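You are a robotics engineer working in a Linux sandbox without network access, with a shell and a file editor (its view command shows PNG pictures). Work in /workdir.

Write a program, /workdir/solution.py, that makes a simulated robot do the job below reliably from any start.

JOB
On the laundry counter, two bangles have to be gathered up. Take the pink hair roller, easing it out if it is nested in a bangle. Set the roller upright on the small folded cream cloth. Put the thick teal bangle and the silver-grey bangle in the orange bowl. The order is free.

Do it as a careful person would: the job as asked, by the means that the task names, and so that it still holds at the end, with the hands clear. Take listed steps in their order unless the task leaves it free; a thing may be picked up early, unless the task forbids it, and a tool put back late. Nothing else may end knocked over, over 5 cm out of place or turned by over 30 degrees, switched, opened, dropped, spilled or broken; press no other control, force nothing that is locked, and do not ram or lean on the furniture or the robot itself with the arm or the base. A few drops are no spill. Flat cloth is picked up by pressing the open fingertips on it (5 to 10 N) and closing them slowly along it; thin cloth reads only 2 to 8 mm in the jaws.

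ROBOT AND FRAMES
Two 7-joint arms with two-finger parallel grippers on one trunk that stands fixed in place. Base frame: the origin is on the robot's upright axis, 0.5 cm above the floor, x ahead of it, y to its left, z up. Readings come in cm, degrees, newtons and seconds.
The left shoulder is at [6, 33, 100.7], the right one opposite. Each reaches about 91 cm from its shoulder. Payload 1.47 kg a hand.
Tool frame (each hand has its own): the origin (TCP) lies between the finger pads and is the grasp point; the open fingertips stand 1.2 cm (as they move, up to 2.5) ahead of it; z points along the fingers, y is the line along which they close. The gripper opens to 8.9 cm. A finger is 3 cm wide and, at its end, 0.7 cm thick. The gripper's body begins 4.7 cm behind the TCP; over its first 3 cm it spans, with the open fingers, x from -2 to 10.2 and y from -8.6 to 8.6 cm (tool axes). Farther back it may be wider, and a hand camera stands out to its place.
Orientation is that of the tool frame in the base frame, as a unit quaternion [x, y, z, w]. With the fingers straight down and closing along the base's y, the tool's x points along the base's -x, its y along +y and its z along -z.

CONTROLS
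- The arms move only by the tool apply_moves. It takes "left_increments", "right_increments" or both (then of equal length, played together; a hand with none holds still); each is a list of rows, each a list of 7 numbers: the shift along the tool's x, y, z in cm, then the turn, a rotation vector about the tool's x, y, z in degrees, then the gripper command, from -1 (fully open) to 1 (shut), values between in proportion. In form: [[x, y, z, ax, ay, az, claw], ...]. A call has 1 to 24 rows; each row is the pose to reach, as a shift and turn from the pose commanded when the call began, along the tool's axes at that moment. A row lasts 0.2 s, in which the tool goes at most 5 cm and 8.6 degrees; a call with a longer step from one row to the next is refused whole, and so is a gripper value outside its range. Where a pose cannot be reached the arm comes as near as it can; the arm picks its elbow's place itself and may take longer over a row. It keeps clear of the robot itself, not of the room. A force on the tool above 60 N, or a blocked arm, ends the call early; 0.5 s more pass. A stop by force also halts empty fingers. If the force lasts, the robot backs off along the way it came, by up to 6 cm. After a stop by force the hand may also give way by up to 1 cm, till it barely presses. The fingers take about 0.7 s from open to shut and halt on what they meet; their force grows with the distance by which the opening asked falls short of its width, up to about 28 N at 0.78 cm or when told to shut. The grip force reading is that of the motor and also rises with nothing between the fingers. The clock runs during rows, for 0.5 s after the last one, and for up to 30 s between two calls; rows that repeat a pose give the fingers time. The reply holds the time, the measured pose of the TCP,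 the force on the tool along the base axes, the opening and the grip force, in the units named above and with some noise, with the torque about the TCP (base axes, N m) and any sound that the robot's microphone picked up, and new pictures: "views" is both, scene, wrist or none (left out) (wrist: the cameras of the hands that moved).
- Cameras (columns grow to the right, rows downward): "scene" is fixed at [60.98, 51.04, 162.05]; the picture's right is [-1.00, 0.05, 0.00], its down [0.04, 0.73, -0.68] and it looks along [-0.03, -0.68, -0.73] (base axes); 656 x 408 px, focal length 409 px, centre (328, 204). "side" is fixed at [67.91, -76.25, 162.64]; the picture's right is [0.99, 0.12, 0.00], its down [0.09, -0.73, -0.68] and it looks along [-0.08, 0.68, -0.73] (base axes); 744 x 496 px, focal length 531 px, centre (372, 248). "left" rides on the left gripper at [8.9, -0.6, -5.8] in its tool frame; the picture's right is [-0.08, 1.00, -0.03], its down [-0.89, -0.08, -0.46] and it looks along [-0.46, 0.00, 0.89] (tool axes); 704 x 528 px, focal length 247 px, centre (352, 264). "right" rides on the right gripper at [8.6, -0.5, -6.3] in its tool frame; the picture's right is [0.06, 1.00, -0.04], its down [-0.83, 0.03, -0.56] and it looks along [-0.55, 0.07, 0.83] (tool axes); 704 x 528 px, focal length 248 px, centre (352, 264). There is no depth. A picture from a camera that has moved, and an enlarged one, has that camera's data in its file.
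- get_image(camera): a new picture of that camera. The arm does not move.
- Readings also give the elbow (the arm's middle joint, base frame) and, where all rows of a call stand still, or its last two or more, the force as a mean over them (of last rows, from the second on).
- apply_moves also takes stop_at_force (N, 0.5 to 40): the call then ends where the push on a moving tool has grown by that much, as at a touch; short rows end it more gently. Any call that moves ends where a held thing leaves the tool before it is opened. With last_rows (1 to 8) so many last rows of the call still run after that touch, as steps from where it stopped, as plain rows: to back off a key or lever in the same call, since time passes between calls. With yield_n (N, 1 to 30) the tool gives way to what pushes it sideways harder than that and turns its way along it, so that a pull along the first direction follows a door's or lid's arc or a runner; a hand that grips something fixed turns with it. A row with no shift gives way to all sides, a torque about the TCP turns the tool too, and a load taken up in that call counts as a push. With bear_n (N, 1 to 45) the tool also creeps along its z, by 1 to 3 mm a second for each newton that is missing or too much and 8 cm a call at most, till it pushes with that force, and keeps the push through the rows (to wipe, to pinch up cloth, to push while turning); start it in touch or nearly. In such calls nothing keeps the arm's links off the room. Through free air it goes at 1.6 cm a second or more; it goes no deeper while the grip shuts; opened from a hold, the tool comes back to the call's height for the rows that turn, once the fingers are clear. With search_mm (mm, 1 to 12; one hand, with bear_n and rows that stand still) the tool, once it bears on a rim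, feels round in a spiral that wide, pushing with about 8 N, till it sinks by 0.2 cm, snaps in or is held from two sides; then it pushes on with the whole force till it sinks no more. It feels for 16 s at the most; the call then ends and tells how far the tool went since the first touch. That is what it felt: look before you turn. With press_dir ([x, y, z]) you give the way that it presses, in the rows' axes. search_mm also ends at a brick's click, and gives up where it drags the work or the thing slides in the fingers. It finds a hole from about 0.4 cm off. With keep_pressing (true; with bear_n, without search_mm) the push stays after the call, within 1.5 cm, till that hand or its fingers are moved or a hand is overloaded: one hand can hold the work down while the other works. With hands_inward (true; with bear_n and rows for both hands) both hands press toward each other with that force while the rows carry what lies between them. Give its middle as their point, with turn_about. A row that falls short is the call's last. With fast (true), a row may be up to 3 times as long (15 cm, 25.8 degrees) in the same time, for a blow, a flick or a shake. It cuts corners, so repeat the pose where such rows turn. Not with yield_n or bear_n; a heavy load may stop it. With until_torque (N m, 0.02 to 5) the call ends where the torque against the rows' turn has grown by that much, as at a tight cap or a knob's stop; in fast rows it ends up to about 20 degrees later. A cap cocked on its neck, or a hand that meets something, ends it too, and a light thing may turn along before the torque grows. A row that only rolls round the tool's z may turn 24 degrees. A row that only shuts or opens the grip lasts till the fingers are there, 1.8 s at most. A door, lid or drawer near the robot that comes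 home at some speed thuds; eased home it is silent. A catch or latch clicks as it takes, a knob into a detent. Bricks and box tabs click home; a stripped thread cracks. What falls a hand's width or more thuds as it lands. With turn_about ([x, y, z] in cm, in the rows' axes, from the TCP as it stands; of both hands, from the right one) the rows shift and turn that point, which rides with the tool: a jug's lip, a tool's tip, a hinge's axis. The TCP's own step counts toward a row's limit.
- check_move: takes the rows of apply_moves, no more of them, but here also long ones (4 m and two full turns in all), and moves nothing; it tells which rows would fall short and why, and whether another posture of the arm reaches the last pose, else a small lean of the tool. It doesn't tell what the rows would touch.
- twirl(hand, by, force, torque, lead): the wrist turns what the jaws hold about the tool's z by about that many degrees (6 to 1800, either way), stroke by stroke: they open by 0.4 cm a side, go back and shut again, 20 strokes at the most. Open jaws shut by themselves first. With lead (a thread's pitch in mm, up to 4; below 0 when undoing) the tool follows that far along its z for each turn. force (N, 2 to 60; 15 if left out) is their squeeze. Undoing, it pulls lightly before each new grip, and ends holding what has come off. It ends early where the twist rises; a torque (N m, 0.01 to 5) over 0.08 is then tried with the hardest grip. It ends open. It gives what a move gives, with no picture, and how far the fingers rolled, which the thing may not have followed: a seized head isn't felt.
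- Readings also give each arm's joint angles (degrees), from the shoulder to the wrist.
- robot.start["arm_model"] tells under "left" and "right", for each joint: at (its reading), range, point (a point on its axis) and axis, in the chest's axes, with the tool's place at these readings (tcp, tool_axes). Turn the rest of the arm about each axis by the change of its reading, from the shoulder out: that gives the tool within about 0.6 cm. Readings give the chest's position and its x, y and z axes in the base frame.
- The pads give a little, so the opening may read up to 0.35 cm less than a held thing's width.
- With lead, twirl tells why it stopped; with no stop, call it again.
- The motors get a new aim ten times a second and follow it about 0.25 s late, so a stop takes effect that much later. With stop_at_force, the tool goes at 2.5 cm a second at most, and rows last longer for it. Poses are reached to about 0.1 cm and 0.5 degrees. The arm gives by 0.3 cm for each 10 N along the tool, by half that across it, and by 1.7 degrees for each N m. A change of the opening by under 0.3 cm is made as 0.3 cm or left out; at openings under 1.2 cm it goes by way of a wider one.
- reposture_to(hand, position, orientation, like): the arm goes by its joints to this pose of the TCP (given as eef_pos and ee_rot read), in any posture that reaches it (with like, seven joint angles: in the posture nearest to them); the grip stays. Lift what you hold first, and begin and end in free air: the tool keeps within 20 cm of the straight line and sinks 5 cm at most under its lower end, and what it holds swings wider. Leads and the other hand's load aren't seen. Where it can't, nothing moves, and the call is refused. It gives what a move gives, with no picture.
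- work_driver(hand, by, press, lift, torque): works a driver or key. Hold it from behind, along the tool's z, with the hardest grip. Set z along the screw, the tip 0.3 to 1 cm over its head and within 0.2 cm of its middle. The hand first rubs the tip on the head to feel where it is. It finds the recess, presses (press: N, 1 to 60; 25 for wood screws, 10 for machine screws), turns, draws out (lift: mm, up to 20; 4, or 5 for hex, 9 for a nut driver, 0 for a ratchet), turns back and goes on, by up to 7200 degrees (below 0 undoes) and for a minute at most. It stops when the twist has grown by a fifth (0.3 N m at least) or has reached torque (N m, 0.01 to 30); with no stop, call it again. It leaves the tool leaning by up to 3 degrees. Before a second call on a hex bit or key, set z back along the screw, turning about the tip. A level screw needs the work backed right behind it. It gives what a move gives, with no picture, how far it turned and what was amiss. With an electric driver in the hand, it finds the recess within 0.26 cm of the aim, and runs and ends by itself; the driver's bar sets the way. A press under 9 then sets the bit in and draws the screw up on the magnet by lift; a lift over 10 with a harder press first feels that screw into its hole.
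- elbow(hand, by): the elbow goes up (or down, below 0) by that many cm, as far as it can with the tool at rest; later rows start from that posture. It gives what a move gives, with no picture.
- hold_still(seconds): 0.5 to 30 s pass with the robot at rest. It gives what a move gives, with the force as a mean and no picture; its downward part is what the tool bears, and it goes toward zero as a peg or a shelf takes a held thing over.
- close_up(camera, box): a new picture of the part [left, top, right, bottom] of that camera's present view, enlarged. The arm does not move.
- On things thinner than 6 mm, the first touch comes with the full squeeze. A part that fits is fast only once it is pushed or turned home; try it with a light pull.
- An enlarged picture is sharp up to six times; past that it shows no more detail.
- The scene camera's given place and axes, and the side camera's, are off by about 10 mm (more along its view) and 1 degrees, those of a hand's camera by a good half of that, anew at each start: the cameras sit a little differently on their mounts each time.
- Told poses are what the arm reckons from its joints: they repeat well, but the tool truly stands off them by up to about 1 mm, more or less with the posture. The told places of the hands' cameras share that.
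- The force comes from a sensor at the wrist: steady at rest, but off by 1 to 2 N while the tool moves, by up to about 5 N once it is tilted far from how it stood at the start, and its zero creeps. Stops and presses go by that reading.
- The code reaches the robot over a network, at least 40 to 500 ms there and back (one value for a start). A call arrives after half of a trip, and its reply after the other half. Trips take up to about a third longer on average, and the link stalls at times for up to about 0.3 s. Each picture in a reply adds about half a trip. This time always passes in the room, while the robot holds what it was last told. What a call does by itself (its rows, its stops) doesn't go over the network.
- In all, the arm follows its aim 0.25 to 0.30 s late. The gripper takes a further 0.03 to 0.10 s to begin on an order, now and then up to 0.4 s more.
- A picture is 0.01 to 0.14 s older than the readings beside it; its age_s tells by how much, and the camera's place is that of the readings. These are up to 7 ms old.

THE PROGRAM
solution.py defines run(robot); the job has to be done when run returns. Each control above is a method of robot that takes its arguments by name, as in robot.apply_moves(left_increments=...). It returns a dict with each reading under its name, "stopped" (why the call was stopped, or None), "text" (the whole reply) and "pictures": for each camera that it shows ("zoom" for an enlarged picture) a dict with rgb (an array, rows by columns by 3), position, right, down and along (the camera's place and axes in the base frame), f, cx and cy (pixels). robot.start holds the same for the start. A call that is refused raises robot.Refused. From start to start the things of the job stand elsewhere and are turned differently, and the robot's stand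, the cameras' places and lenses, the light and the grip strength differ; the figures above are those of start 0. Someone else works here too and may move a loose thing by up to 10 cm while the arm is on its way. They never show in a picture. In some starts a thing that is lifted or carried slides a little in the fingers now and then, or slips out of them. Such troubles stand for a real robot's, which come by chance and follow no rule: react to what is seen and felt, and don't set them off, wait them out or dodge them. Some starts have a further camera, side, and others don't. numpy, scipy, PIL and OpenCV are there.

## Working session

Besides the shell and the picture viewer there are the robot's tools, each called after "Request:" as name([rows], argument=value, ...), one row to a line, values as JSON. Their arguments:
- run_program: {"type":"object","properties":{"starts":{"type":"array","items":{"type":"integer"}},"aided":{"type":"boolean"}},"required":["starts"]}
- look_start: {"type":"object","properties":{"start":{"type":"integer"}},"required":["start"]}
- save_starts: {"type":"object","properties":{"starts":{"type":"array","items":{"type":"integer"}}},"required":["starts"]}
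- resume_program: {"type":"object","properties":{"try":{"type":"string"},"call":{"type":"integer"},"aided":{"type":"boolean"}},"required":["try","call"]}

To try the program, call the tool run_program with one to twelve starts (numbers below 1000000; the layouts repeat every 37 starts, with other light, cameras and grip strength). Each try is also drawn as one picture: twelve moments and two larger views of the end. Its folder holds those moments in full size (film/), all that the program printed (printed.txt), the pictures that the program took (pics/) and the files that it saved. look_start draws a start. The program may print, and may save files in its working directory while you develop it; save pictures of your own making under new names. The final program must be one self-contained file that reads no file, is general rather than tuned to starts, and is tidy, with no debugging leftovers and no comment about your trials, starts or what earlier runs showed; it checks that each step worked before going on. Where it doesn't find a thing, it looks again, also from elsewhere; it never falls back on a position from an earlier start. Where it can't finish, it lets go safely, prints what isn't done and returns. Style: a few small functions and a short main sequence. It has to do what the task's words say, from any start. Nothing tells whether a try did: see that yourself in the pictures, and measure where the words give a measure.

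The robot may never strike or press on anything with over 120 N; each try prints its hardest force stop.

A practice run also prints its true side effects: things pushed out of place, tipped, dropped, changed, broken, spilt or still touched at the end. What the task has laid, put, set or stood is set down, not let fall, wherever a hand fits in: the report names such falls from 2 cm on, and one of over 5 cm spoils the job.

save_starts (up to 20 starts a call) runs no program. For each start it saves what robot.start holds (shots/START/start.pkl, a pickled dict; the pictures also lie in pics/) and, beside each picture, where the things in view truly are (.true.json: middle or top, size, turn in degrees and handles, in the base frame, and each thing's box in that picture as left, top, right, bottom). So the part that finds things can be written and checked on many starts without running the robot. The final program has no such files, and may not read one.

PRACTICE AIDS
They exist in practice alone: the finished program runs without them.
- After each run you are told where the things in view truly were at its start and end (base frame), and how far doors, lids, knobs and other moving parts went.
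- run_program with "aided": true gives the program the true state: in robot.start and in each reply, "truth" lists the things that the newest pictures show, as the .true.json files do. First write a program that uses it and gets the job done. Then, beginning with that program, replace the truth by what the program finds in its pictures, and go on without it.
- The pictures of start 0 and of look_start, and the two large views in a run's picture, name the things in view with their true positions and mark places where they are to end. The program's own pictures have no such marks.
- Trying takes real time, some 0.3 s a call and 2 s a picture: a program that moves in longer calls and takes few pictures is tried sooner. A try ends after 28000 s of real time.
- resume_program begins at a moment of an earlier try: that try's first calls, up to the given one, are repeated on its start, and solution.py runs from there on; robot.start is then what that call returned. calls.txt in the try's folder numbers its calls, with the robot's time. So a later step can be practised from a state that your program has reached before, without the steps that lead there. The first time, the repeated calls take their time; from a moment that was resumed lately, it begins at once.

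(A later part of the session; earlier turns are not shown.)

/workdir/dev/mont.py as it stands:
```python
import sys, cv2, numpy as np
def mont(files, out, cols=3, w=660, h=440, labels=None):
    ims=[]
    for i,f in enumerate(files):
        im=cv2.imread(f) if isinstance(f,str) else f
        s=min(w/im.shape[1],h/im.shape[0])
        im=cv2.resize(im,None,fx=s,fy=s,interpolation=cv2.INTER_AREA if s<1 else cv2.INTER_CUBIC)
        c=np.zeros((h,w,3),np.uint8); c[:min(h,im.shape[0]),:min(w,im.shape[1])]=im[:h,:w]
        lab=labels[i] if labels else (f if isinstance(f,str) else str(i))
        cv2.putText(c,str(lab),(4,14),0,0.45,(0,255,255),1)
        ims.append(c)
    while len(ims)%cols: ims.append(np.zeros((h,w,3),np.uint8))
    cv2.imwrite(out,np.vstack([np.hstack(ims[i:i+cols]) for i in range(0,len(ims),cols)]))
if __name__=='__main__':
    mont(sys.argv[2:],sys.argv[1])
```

View /workdir/dev/m1.jpg

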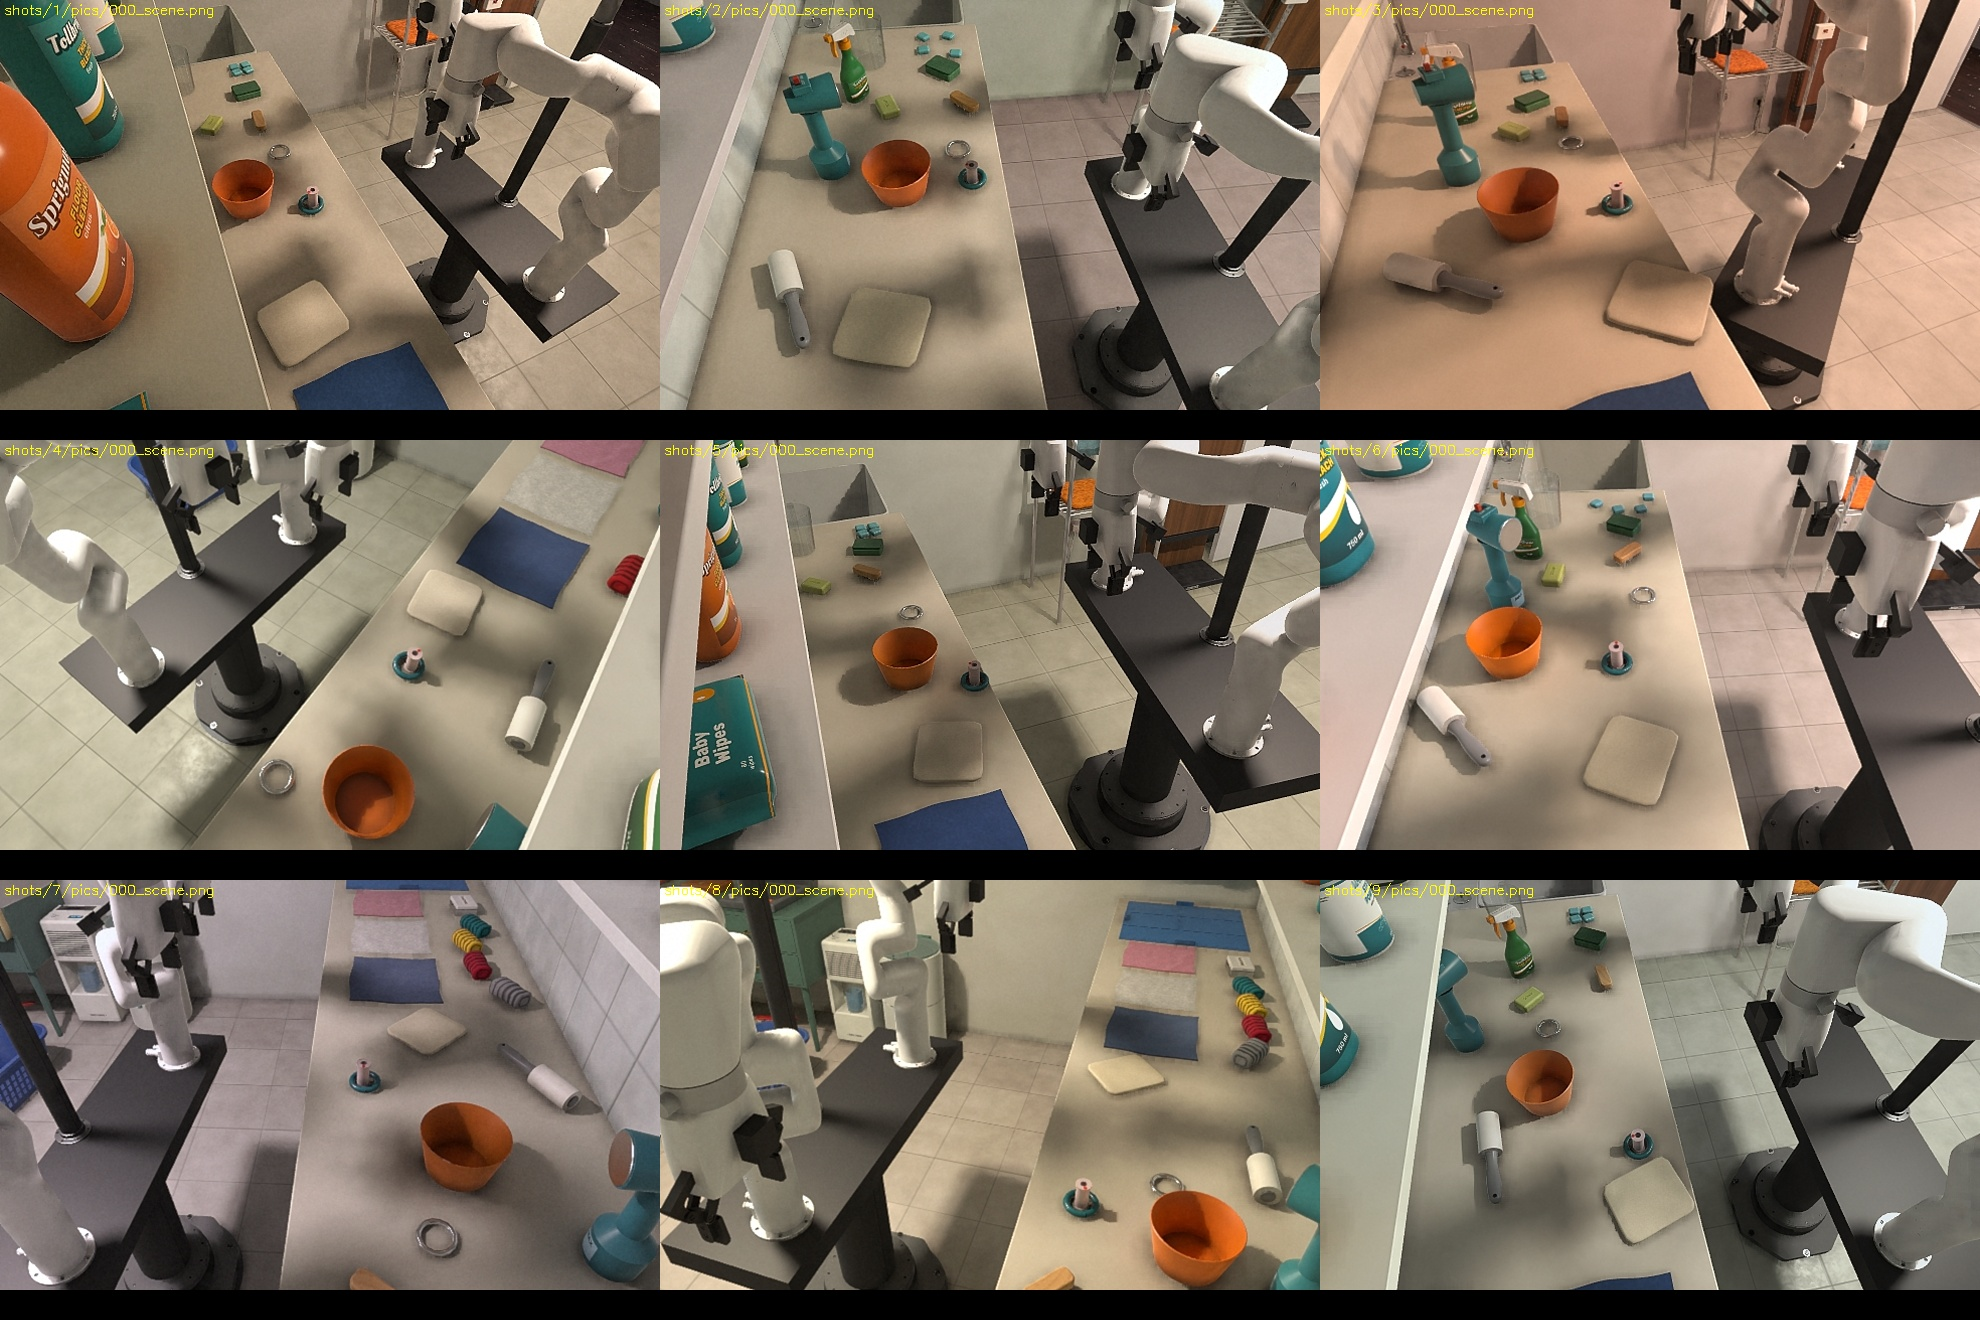

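View /workdir/dev/m2.jpg

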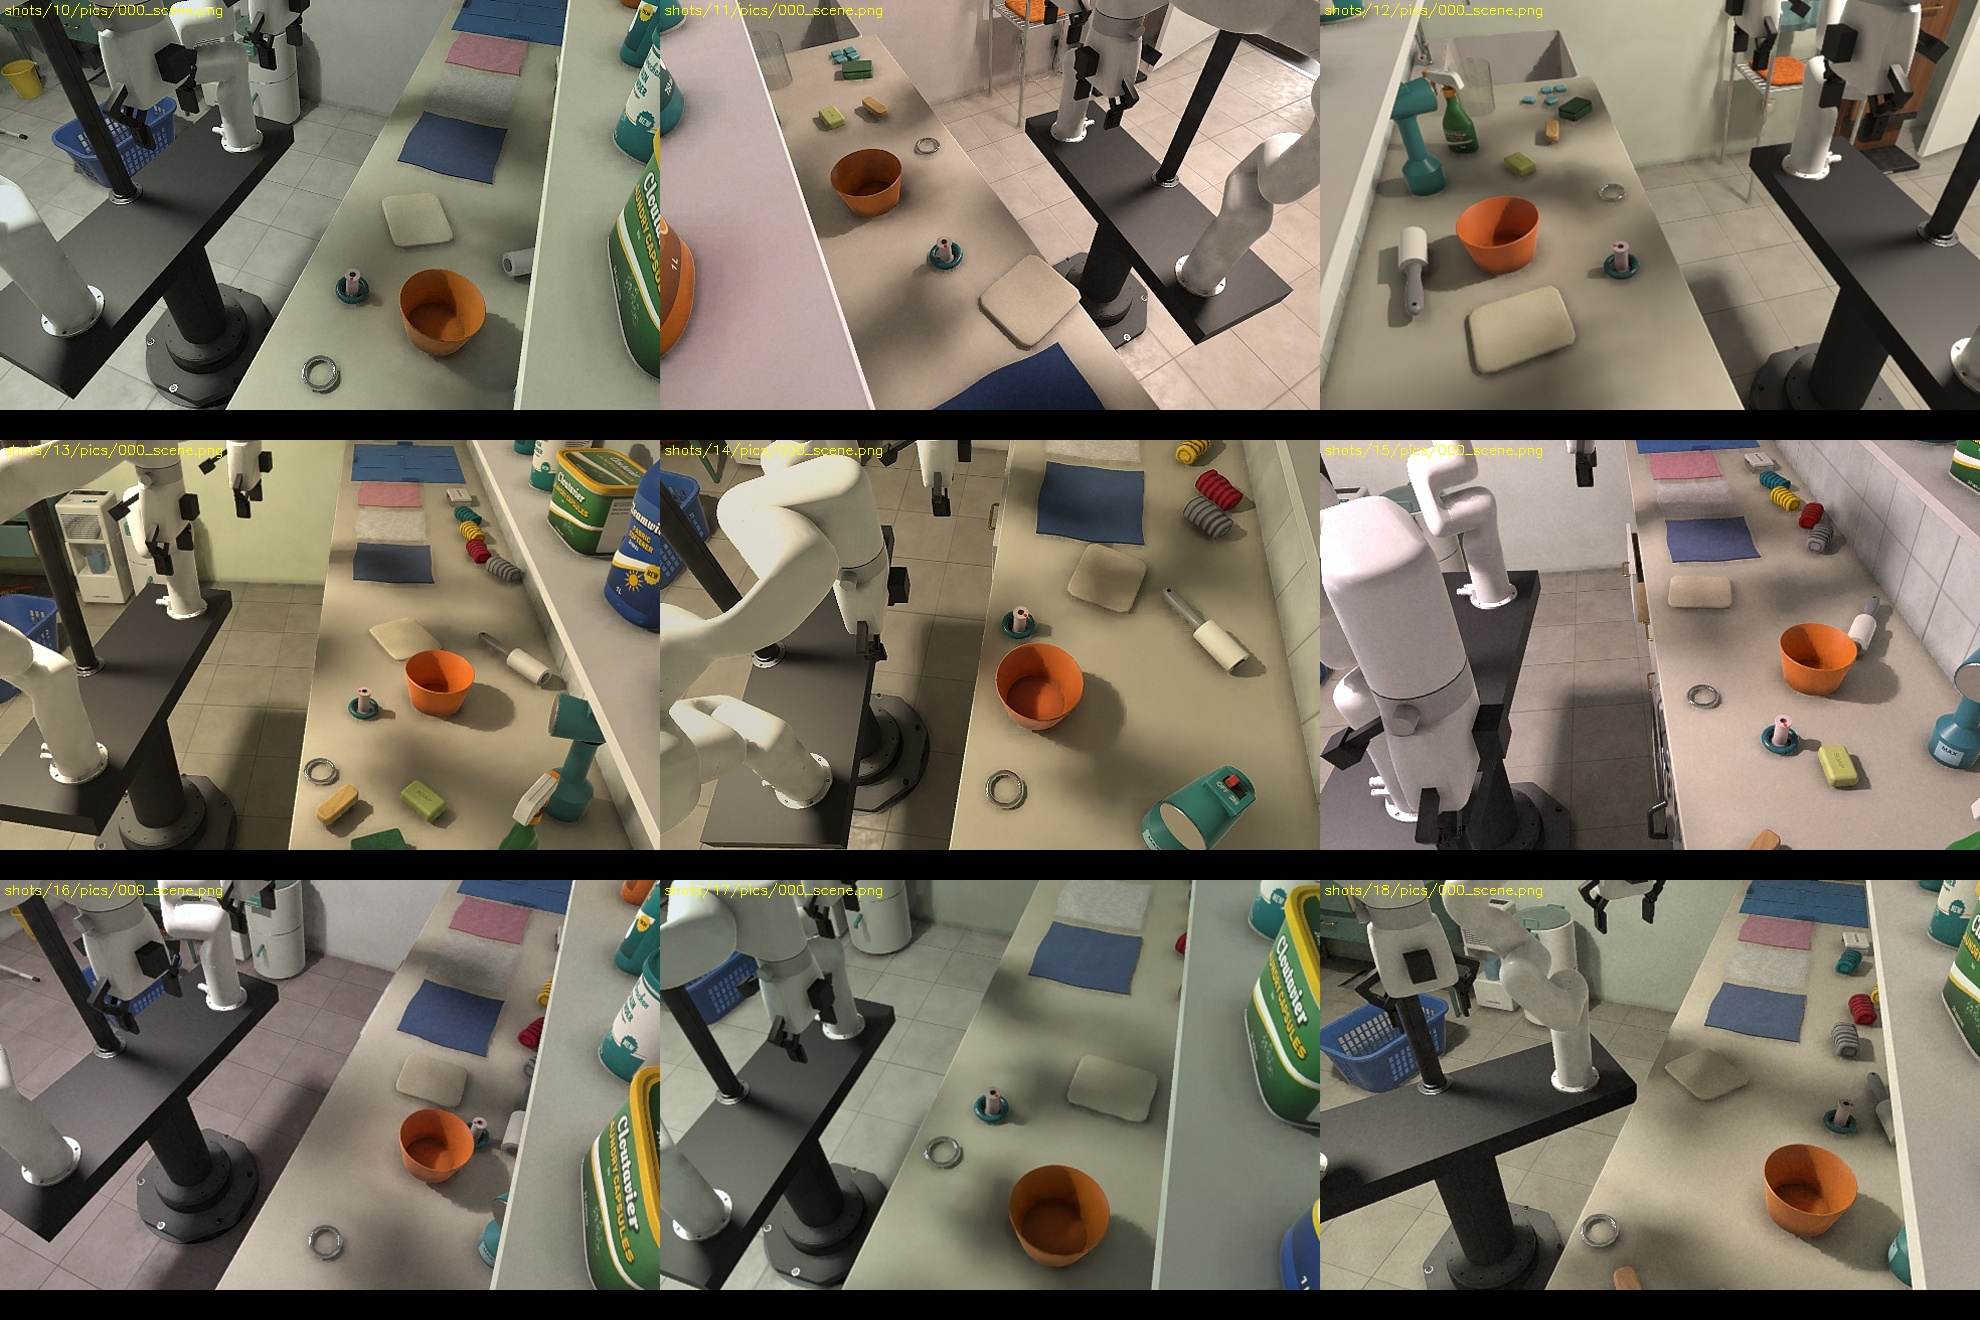

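Request:
save_starts(starts=[20,21,22,23,24,25,26,27,28,29,30,31,32,33,34,35,36,37,38,53])

```text
shots/20: start.pkl, pics/000_scene.true.json, pics/000_right.true.json, pics/000_left.true.json, pics/000_side.true.json
shots/21: start.pkl, pics/000_scene.true.json, pics/000_right.true.json, pics/000_left.true.json, pics/000_side.true.json
shots/22: start.pkl, pics/000_scene.true.json, pics/000_right.true.json, pics/000_left.true.json, pics/000_side.true.json
shots/23: start.pkl, pics/000_scene.true.json, pics/000_right.true.json, pics/000_left.true.json, pics/000_side.true.json
shots/24: start.pkl, pics/000_scene.true.json, pics/000_right.true.json, pics/000_left.true.json, pics/000_side.true.json
shots/25: start.pkl, pics/000_scene.true.json, pics/000_right.true.json, pics/000_left.true.json, pics/000_side.true.json
shots/26: start.pkl, pics/000_scene.true.json, pics/000_right.true.json, pics/000_left.true.json, pics/000_side.true.json
shots/27: start.pkl, pics/000_scene.true.json, pics/000_right.true.json, pics/000_left.true.json, pics/000_side.true.json
shots/28: start.pkl, pics/000_scene.true.json, pics/000_right.true.json, pics/000_left.true.json, pics/000_side.true.json
shots/29: start.pkl, pics/000_scene.true.json, pics/000_right.true.json, pics/000_left.true.json, pics/000_side.true.json
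shots/30: start.pkl, pics/000_scene.true.json, pics/000_right.true.json, pics/000_left.true.json, pics/000_side.true.json
shots/31: start.pkl, pics/000_scene.true.json, pics/000_right.true.json, pics/000_left.true.json, pics/000_side.true.json
shots/32: start.pkl, pics/000_scene.true.json, pics/000_right.true.json, pics/000_left.true.json, pics/000_side.true.json
shots/33: start.pkl, pics/000_scene.true.json, pics/000_right.true.json, pics/000_left.true.json, pics/000_side.true.json
shots/34: start.pkl, pics/000_scene.true.json, pics/000_right.true.json, pics/000_left.true.json, pics/000_side.true.json
shots/35: start.pkl, pics/000_scene.true.json, pics/000_right.true.json, pics/000_left.true.json, pics/000_side.true.json
shots/36: start.pkl, pics/000_scene.true.json, pics/000_right.true.json, pics/000_left.true.json, pics/000_side.true.json
shots/37: start.pkl, pics/000_scene.true.json, pics/000_right.true.json, pics/000_left.true.json, pics/000_side.true.json
shots/38: start.pkl, pics/000_scene.true.json, pics/000_right.true.json, pics/000_left.true.json, pics/000_side.true.json
shots/53: start.pkl, pics/000_scene.true.json, pics/000_right.true.json, pics/000_left.true.json, pics/000_side.true.json
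```

```bash
cd /workdir; cat > dev/common.py <<'E'
import json,glob,pickle,os,numpy as np
def load(s):
    return pickle.load(open(f'/workdir/shots/{s}/start.pkl','rb'))
def named(things):
    out={}
    for t in things:
        n=t['name']
        if n=='bangle':
            n='teal' if t['size'][2]/t['size'][0]>0.2 else 'silver'
        n={'hair roller':'roller','polishing cloth':'cloth','drip bowl':'bowl'}.get(n,n)
        out[n]=t
    return out
def truth(s):
    out={}
    for f in glob.glob(f'/workdir/shots/{s}/pics/*.true.json'):
        out.update(named(json.load(open(f))['things']))
    return out
def starts():
    return sorted(int(x) for x in os.listdir('/workdir/shots'))
E
cd dev; python3 -c "
from common import *
for s in starts():
    t=truth(s); d=load(s)
    f=lambda n: '%5.1f,%5.1f'%tuple(t[n]['centre'][:2]) if n in t else 'none'
    D=lambda a,b: np.hypot(*(np.array(t[a]['centre'][:2])-t[b]['centre'][:2]))
    print('%3d'%s,'z %.1f'%t['bowl']['foot_top_z'][0],'sc %.3f'%(t['bowl']['size'][0]/16),'teal',f('teal'),'sil',f('silver'),'bowl',f('bowl'),'cloth',f('cloth'),'r-t %.1f'%D('roller','teal'),'tilt',t['roller']['tilt'],'t-b %.1f s-b %.1f c-b %.1f'%(D('teal','bowl'),D('silver','bowl'),D('cloth','bowl')), 'side' in d['pictures'], d['chest position'][2], {k:round(v['f']) for k,v in d['pictures'].items()}.values())
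"
```

```text
  0 z 83.9 sc 0.956 teal  72.5,-38.5 sil  58.7,-41.9 bowl  87.6,-28.5 cloth  65.2, 13.9 r-t 0.0 tilt 0 t-b 18.1 s-b 31.9 c-b 48.0 True 100.69 dict_values([409, 248, 247, 531])
  1 z 95.5 sc 1.075 teal  65.2,-12.9 sil  64.7,-39.1 bowl  81.5,-22.5 cloth  82.2, 19.1 r-t 0.7 tilt 0 t-b 18.9 s-b 23.6 c-b 41.6 True 100.69 dict_values([378, 292, 290, 681])
  2 z 94.0 sc 1.062 teal  58.4,-27.3 sil  60.5,-39.0 bowl  77.2,-27.7 cloth  83.6, 10.1 r-t 0.6 tilt 0 t-b 18.8 s-b 20.2 c-b 38.3 True 100.69 dict_values([447, 245, 257, 681])
  3 z 93.8 sc 1.062 teal  41.3, 44.1 sil  68.1, 26.7 bowl  55.8, 59.8 cloth  18.9, 63.6 r-t 0.3 tilt 0 t-b 21.4 s-b 35.3 c-b 37.1 True 100.71 dict_values([425, 245, 247, 545])
  4 z 90.6 sc 1.038 teal  66.6,  2.4 sil  59.6,-35.6 bowl  76.5,-28.7 cloth  63.6, 24.3 r-t 0.6 tilt 0 t-b 32.6 s-b 18.3 c-b 54.5 True 100.7 dict_values([457, 287, 299, 462])
  5 z 80.3 sc 0.925 teal  58.9,  8.1 sil  69.3,-22.6 bowl  73.3,  1.3 cloth  68.5, 26.8 r-t 0.0 tilt 0 t-b 15.9 s-b 24.2 c-b 25.9 True 100.69 dict_values([560, 284, 300, 604])
  6 z 82.2 sc 0.938 teal  68.7,-12.6 sil  62.6,-35.0 bowl  91.1,-14.3 cloth  65.4, 10.0 r-t 0.0 tilt 0 t-b 22.5 s-b 35.2 c-b 35.4 True 100.71 dict_values([457, 297, 293, 583])
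  7 z 91.0 sc 1.038 teal  64.0,  8.7 sil  79.0,-30.1 bowl  83.7,-13.6 cloth  78.8, 31.4 r-t 0.5 tilt 0 t-b 29.8 s-b 17.2 c-b 45.3 True 100.7 dict_values([479, 282, 283, 661])
  8 z 84.1 sc 0.956 teal  65.2,-19.5 sil  80.3, -9.4 bowl  85.0,-25.6 cloth  67.7, 27.7 r-t 0.0 tilt 0 t-b 20.7 s-b 16.9 c-b 56.0 True 100.71 dict_values([560, 262, 237, 583])
  9 z 85.4 sc 0.963 teal  61.6,  3.5 sil  79.5,-36.2 bowl  81.2,-14.3 cloth  61.7, 15.9 r-t 0.0 tilt 0 t-b 26.5 s-b 22.0 c-b 35.9 True 100.7 dict_values([417, 244, 281, 567])
 10 z 81.5 sc 0.938 teal  60.3, -7.7 sil  62.1,-25.9 bowl  77.8, -8.6 cloth  66.0, 16.3 r-t 0.0 tilt 0 t-b 17.5 s-b 23.4 c-b 27.6 True 100.69 dict_values([456, 270, 240, 510])
 11 z 90.9 sc 1.031 teal  68.0, 11.3 sil  59.8,-26.0 bowl  78.4,-12.9 cloth  55.7, 28.2 r-t 0.2 tilt 0 t-b 26.3 s-b 22.8 c-b 47.0 True 100.69 dict_values([409, 297, 294, 600])
 12 z 82.3 sc 0.944 teal  64.8,  1.1 sil  62.1,-22.7 bowl  86.0, -8.3 cloth  83.9, 10.9 r-t 0.0 tilt 0 t-b 23.2 s-b 27.9 c-b 19.3 True 100.7 dict_values([487, 290, 241, 681])
 13 z 84.4 sc 0.969 teal  68.9,-14.8 sil  62.5,-34.5 bowl  84.9, -8.3 cloth  76.3, 14.1 r-t 0.0 tilt 0 t-b 17.3 s-b 34.5 c-b 24.0 True 100.71 dict_values([560, 299, 297, 596])
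 14 z 92.4 sc 1.050 teal  53.7, -2.3 sil  50.6,-39.1 bowl  57.0,-20.8 cloth  75.3, 11.8 r-t 0.5 tilt 0 t-b 18.8 s-b 19.4 c-b 37.4 True 100.7 dict_values([497, 256, 252, 681])
 15 z 82.3 sc 0.931 teal  72.7,-29.0 sil  59.6,-17.2 bowl  82.5,-11.8 cloth  62.1, 20.0 r-t 0.0 tilt 0 t-b 19.8 s-b 23.5 c-b 37.8 True 100.71 dict_values([560, 248, 240, 559])
 16 z 80.7 sc 0.925 teal  89.1, 15.1 sil  71.4,-21.2 bowl  82.4,  5.0 cloth  75.3, 26.1 r-t 0.0 tilt 0 t-b 12.1 s-b 28.4 c-b 22.3 True 100.7 dict_values([437, 291, 264, 676])
 17 z 93.5 sc 1.069 teal  63.6,  2.1 sil  57.4,-11.5 bowl  83.1,-21.3 cloth  87.7, 16.3 r-t 0.4 tilt 0 t-b 30.5 s-b 27.5 c-b 37.9 True 100.7 dict_values([510, 270, 258, 542])
 18 z 85.7 sc 0.963 teal  61.3, 70.2 sil  59.4, 14.3 bowl  73.1, 47.2 cloth  33.5, 55.2 r-t 0.0 tilt 0 t-b 25.9 s-b 35.6 c-b 40.4 True 100.72 dict_values([497, 243, 243, 562])
 19 z 91.2 sc 1.038 teal  52.7,-22.7 sil  57.0,-34.4 bowl  82.4,-26.7 cloth  85.9, -0.6 r-t 0.4 tilt 0 t-b 30.0 s-b 26.5 c-b 26.3 True 100.69 dict_values([560, 259, 262, 681])
 20 z 92.7 sc 1.050 teal  54.6, 25.3 sil  54.3,  9.3 bowl  79.7,-12.2 cloth  84.8, 27.7 r-t 0.4 tilt 0 t-b 45.1 s-b 33.3 c-b 40.2 True 100.7 dict_values([415, 244, 286, 665])
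 21 z 81.2 sc 0.925 teal  73.4,-14.0 sil  57.4,  3.1 bowl  76.9,  4.2 cloth  56.5, 28.9 r-t 0.0 tilt 0 t-b 18.5 s-b 19.5 c-b 32.0 True 100.7 dict_values([426, 290, 261, 592])
 22 z 83.8 sc 0.950 teal  67.2, 19.8 sil  68.2,-34.4 bowl  90.1, -6.3 cloth  87.0, 21.7 r-t 0.0 tilt 0 t-b 34.7 s-b 35.6 c-b 28.2 True 100.72 dict_values([437, 278, 245, 681])
 23 z 85.2 sc 0.969 teal  50.7,  1.9 sil  65.6,-12.9 bowl  87.5,  4.1 cloth  63.7, 32.4 r-t 0.0 tilt 0 t-b 36.9 s-b 27.7 c-b 37.0 True 100.69 dict_values([502, 297, 274, 609])
 24 z 90.4 sc 1.031 teal  32.0, 50.3 sil  72.0, 39.4 bowl  67.3, 64.9 cloth  30.8, 69.2 r-t 0.4 tilt 0 t-b 38.2 s-b 25.9 c-b 36.8 True 100.7 dict_values([481, 274, 262, 681])
 25 z 84.3 sc 0.969 teal  59.5,-26.2 sil  77.0,-46.4 bowl  85.2,-30.6 cloth  72.6, 11.5 r-t 0.0 tilt 0 t-b 26.1 s-b 17.8 c-b 43.9 True 100.69 dict_values([441, 261, 247, 491])
 26 z 84.4 sc 0.956 teal  63.2, 14.9 sil  65.0,-11.6 bowl  80.2,-19.5 cloth  89.2, 10.5 r-t 0.0 tilt 0 t-b 38.4 s-b 17.1 c-b 31.3 True 100.7 dict_values([465, 295, 255, 604])
 27 z 84.2 sc 0.956 teal  50.8, 17.6 sil  70.1,-24.9 bowl  78.8, 10.3 cloth  67.9, 27.5 r-t 0.0 tilt 0 t-b 28.9 s-b 36.3 c-b 20.4 True 100.7 dict_values([440, 250, 240, 548])
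 28 z 95.8 sc 1.081 teal  42.5, 32.3 sil  71.6, 29.3 bowl  84.7, 54.3 cloth  57.9, 59.9 r-t 0.3 tilt 0 t-b 47.6 s-b 28.2 c-b 27.4 True 100.69 dict_values([560, 258, 241, 669])
 29 z 92.6 sc 1.044 teal  53.5,-26.6 sil  55.0,-40.8 bowl  86.5,-30.5 cloth  60.4,-12.1 r-t 0.2 tilt 0 t-b 33.2 s-b 33.1 c-b 31.9 True 100.7 dict_values([515, 274, 240, 681])
 30 z 82.7 sc 0.944 teal  68.1, -4.3 sil  83.5,-13.6 bowl  84.0,-30.7 cloth  75.4, 16.1 r-t 0.0 tilt 0 t-b 30.8 s-b 17.1 c-b 47.6 True 100.7 dict_values([560, 240, 291, 681])
 31 z 91.0 sc 1.038 teal  53.0,-13.9 sil  53.6,-25.4 bowl  78.5, -3.2 cloth  56.1,  0.6 r-t 0.5 tilt 0 t-b 27.7 s-b 33.4 c-b 22.7 True 100.71 dict_values([560, 279, 299, 681])
 32 z 83.9 sc 0.956 teal  59.9, 15.6 sil  67.2,-21.7 bowl  81.8,-23.6 cloth  77.2, 15.5 r-t 0.0 tilt 0 t-b 44.9 s-b 14.7 c-b 39.4 True 100.68 dict_values([434, 245, 289, 681])
 33 z 91.2 sc 1.044 teal  59.6, -0.6 sil  62.9,-42.1 bowl  66.6,-26.4 cloth  65.8, 19.0 r-t 0.4 tilt 0 t-b 26.7 s-b 16.1 c-b 45.4 True 100.71 dict_values([560, 271, 278, 530])
 34 z 92.9 sc 1.050 teal  79.9,-30.9 sil  46.3,-33.2 bowl  90.2,-15.4 cloth  65.9,  8.6 r-t 0.4 tilt 0 t-b 18.6 s-b 47.4 c-b 34.2 True 100.69 dict_values([486, 293, 238, 614])
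 35 z 93.0 sc 1.069 teal  70.9, -3.6 sil  66.4,-38.5 bowl  82.9,-51.8 cloth  82.9,-24.2 r-t 0.5 tilt 0 t-b 49.7 s-b 21.2 c-b 27.6 True 100.71 dict_values([560, 299, 260, 582])
 36 z 85.2 sc 0.963 teal  56.1, -4.2 sil  66.2,-11.2 bowl  80.6, -4.8 cloth  63.7, 20.2 r-t 0.0 tilt 0 t-b 24.5 s-b 15.8 c-b 30.2 True 100.7 dict_values([534, 244, 258, 681])
 37 z 83.9 sc 0.956 teal  72.5,-38.5 sil  58.7,-41.9 bowl  87.6,-28.5 cloth  65.2, 13.9 r-t 0.0 tilt 0 t-b 18.1 s-b 31.9 c-b 48.0 True 100.71 dict_values([379, 296, 275, 533])
 38 z 95.5 sc 1.075 teal  65.2,-12.9 sil  64.7,-39.1 bowl  81.5,-22.5 cloth  82.2, 19.1 r-t 0.7 tilt 0 t-b 18.9 s-b 23.6 c-b 41.6 True 100.68 dict_values([445, 281, 240, 575])
 53 z 80.7 sc 0.925 teal  89.1, 15.1 sil  71.4,-21.2 bowl  82.4,  5.0 cloth  75.3, 26.1 r-t 0.0 tilt 0 t-b 12.1 s-b 28.4 c-b 22.3 True 100.69 dict_values([541, 288, 274, 566])
```

```bash
cd /workdir; python3 dev/mont.py dev/m1.jpg shots/{19,20,21,22,23,24,25,26,27}/pics/000_scene.png; python3 dev/mont.py dev/m2.jpg shots/{28,29,30,31,32,33,34,35,36}/pics/000_scene.png;  python3 dev/mont.py dev/m3.jpg shots/{1,3,16,18,28,34}/pics/000_left.png
```

```text
(no output)
```

View /workdir/dev/m2.jpg

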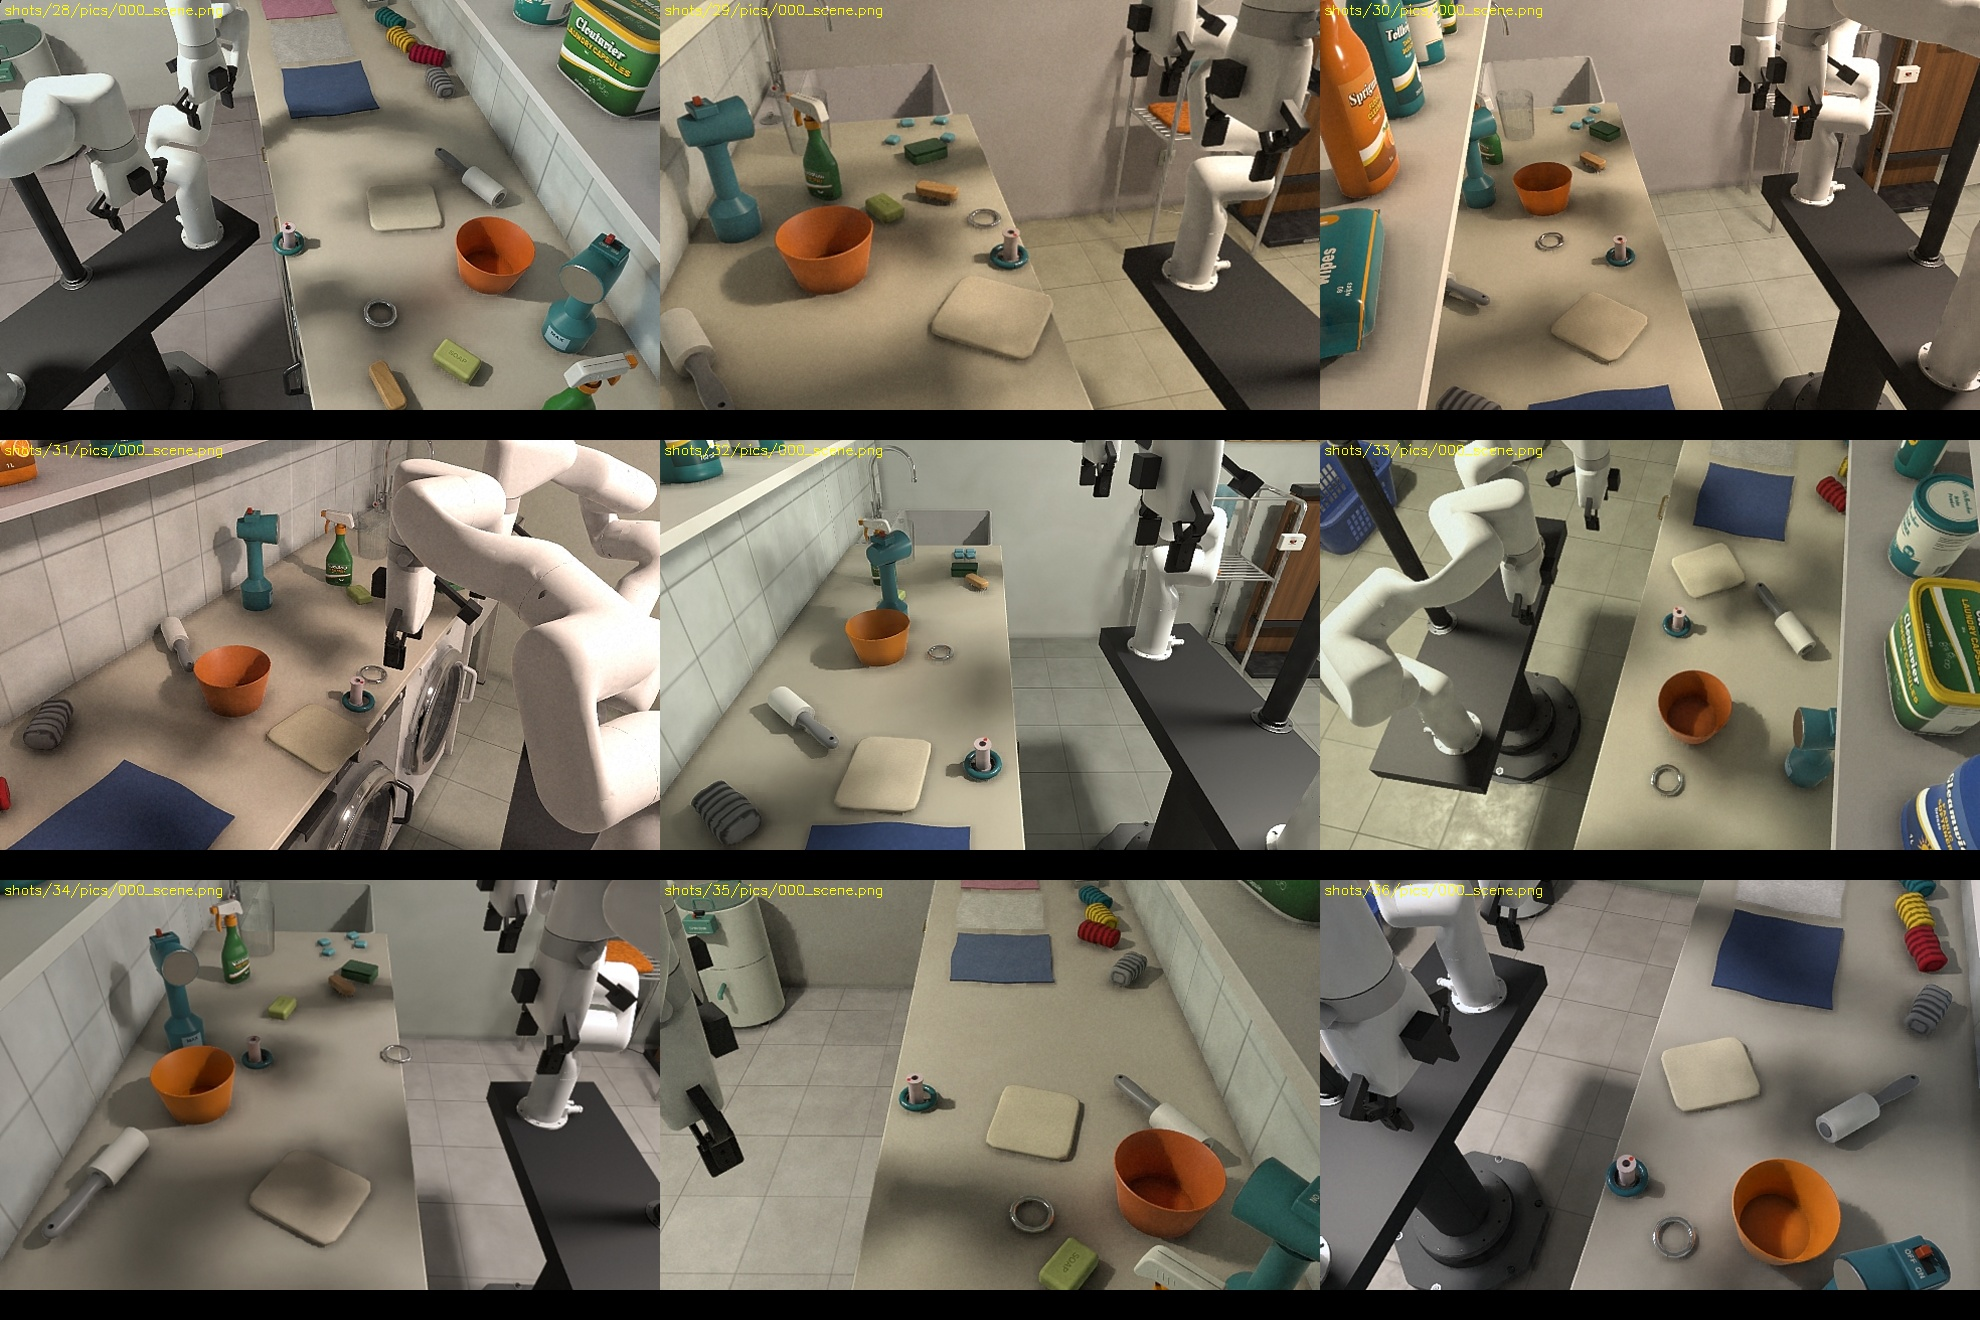

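View /workdir/dev/m3.jpg

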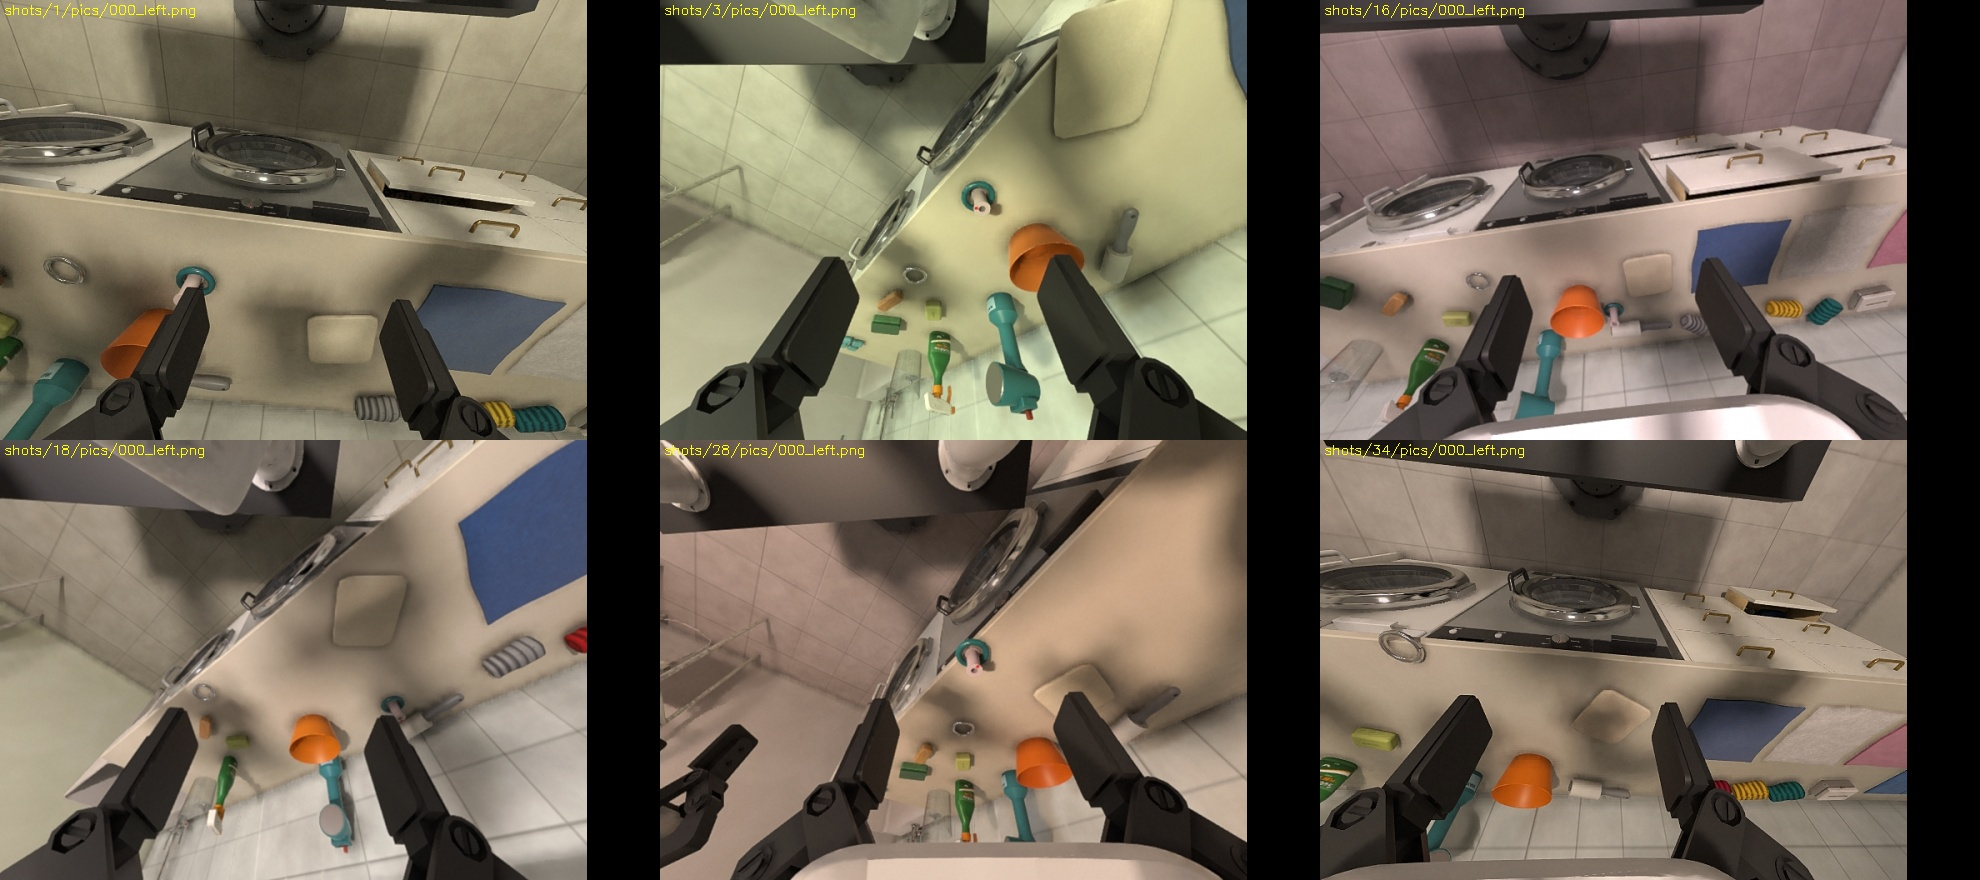

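```bash
cd /workdir; cat > dev/base0.py <<'E'
import numpy as np, pickle, os, sys, time
from scipy.spatial.transform import Rotation as Rot

class Hand:
    def __init__(s, robot, side):
        s.robot, s.side, s.claw = robot, side, -1.0
        s.read(robot.start)
    def read(s, r):
        s.p=np.array(r[s.side+'_eef_pos']); s.R=Rot.from_quat(r[s.side+'_ee_rot']).as_matrix()
        s.q=np.array(r[s.side+'_joint angles']); s.w=r[s.side+'_gripper_width']; s.F=np.array(r[s.side+'_ft_force']); s.last=r
        return r
    def move(s, p=None, R=None, claw=None, step=4.0, turn=8.0, **kw):
        p=s.p if p is None else np.array(p,float); R=s.R if R is None else R
        if claw is not None: s.claw=claw
        while True:
            d=s.R.T@(p-s.p); a=np.degrees(Rot.from_matrix(s.R.T@R).as_rotvec())
            n=max(1,int(np.ceil(max(np.linalg.norm(d)/step,np.linalg.norm(a)/turn))))
            rows=[[*map(float,d*k/n),*map(float,a*k/n),float(s.claw)] for k in range(1,min(n,24)+1)]
            r=s.read(s.robot.apply_moves(**{s.side+'_increments':rows},**kw))
            if n<=24 or r['stopped']: break
        print(s.side,'t',r['time'],'err',np.round(s.p-p,2),round(np.degrees(Rot.from_matrix(s.R.T@R).magnitude()),1),'q',s.q,'w',s.w,'gf',r[s.side+'_gripper_force'],'F',s.F,r['stopped'])
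        return r
def ori(yaw,tilt,lean=0):
    return Rot.from_euler('ZYX',[yaw,-tilt,180+lean],degrees=True).as_matrix()
def proj(c,P):
    d=np.asarray(P)-c['position']; z=d@c['along']
    return np.stack([c['cx']+c['f']*(d@c['right'])/z,c['cy']+c['f']*(d@c['down'])/z],-1)
def named(things):
    out={}
    for t in things:
        n=t['name']
        if n=='bangle':
            n='teal' if t['size'][2]/t['size'][0]>0.2 else 'silver'
        n={'hair roller':'roller','polishing cloth':'cloth','drip bowl':'bowl'}.get(n,n)
        out[n]=t
    return out
E
cat dev/base0.py > solution.py; cat >> solution.py <<'E'
def run(robot):
    print(os.getcwd(), sys.version, [m for m in dir(robot) if not m.startswith('_')])
    print(robot.start.get('truth'))
    log=[]
    def keep(tag,r):
        log.append((tag,r)); return r
    h=Hand(robot,'right')
    h.move([45,-25,122],ori(180,0))
    h.move([50,-22,122],ori(90,0))
    h.move([55,-20,120],ori(0,0))
    print(h.last['text'])
    cam=robot.start['pictures']['scene']
    mid=np.array([55,-20,128.])
    v=mid-cam['position']; v/=np.linalg.norm(v)
    z=np.array([0,0,-1.]); z-=v*(z@v); z/=np.linalg.norm(z)
    def shot(tag):
        c=proj(cam,mid); d=np.linalg.norm(mid-cam['position']); k=16*cam['f']/d
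        box=[int(max(0,c[0]-k)),int(max(0,c[1]-k)),int(c[0]+k),int(c[1]+k)]
        keep(tag,robot.close_up(camera='scene',box=box))
    mid=np.array([55,-20,118.])
    v=mid-cam['position']; v/=np.linalg.norm(v)
    z=np.array([0,0,-1.]); z-=v*(z@v); z/=np.linalg.norm(z)
    Ry=np.stack([np.cross(v,z),v,z],1)
    h.move(mid+9*z,Ry,claw=0.6); shot('y')
    Rx=np.stack([-v,np.cross(z,-v),z],1)
    h.move(mid+9*z,Rx); shot('x_closed')
    h.move(claw=-1); shot('x_open')
    Rx=np.stack([v,np.cross(z,v),z],1)
    h.move(mid+9*z,Ry,claw=0.6)
    h.move(mid+9*z,Rx); shot('x_back')
    h.move([55,-25,112],ori(0,25),claw=-1)
    keep('survey',robot.get_image(camera='right'))
    print(robot.check_move(right_increments=[[0,0,10,0,0,0,-1],[30,0,10,0,0,0,-1],[50,0,10,0,0,0,-1]]))
    for tag,p,R in [('silver',[57,-42,92],ori(0,20)),('roller',[70,-38.5,97],ori(0,25)),('bowl',[80,-27,103],ori(15,35)),('cloth',[62,10,100],ori(35,25))]:
        h.move([h.p[0],h.p[1],max(h.p[2],p[2])])
        h.move(p,R)
        keep(tag,robot.get_image(camera='right'))
        if tag in('silver','roller'): keep(tag+'_zoom',robot.close_up(camera='right',box=[252,164,452,364]))
    print(log[-1][1]['text'])
    pickle.dump(log,open('log.pkl','wb'))
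E
```

```text
(no output)
```

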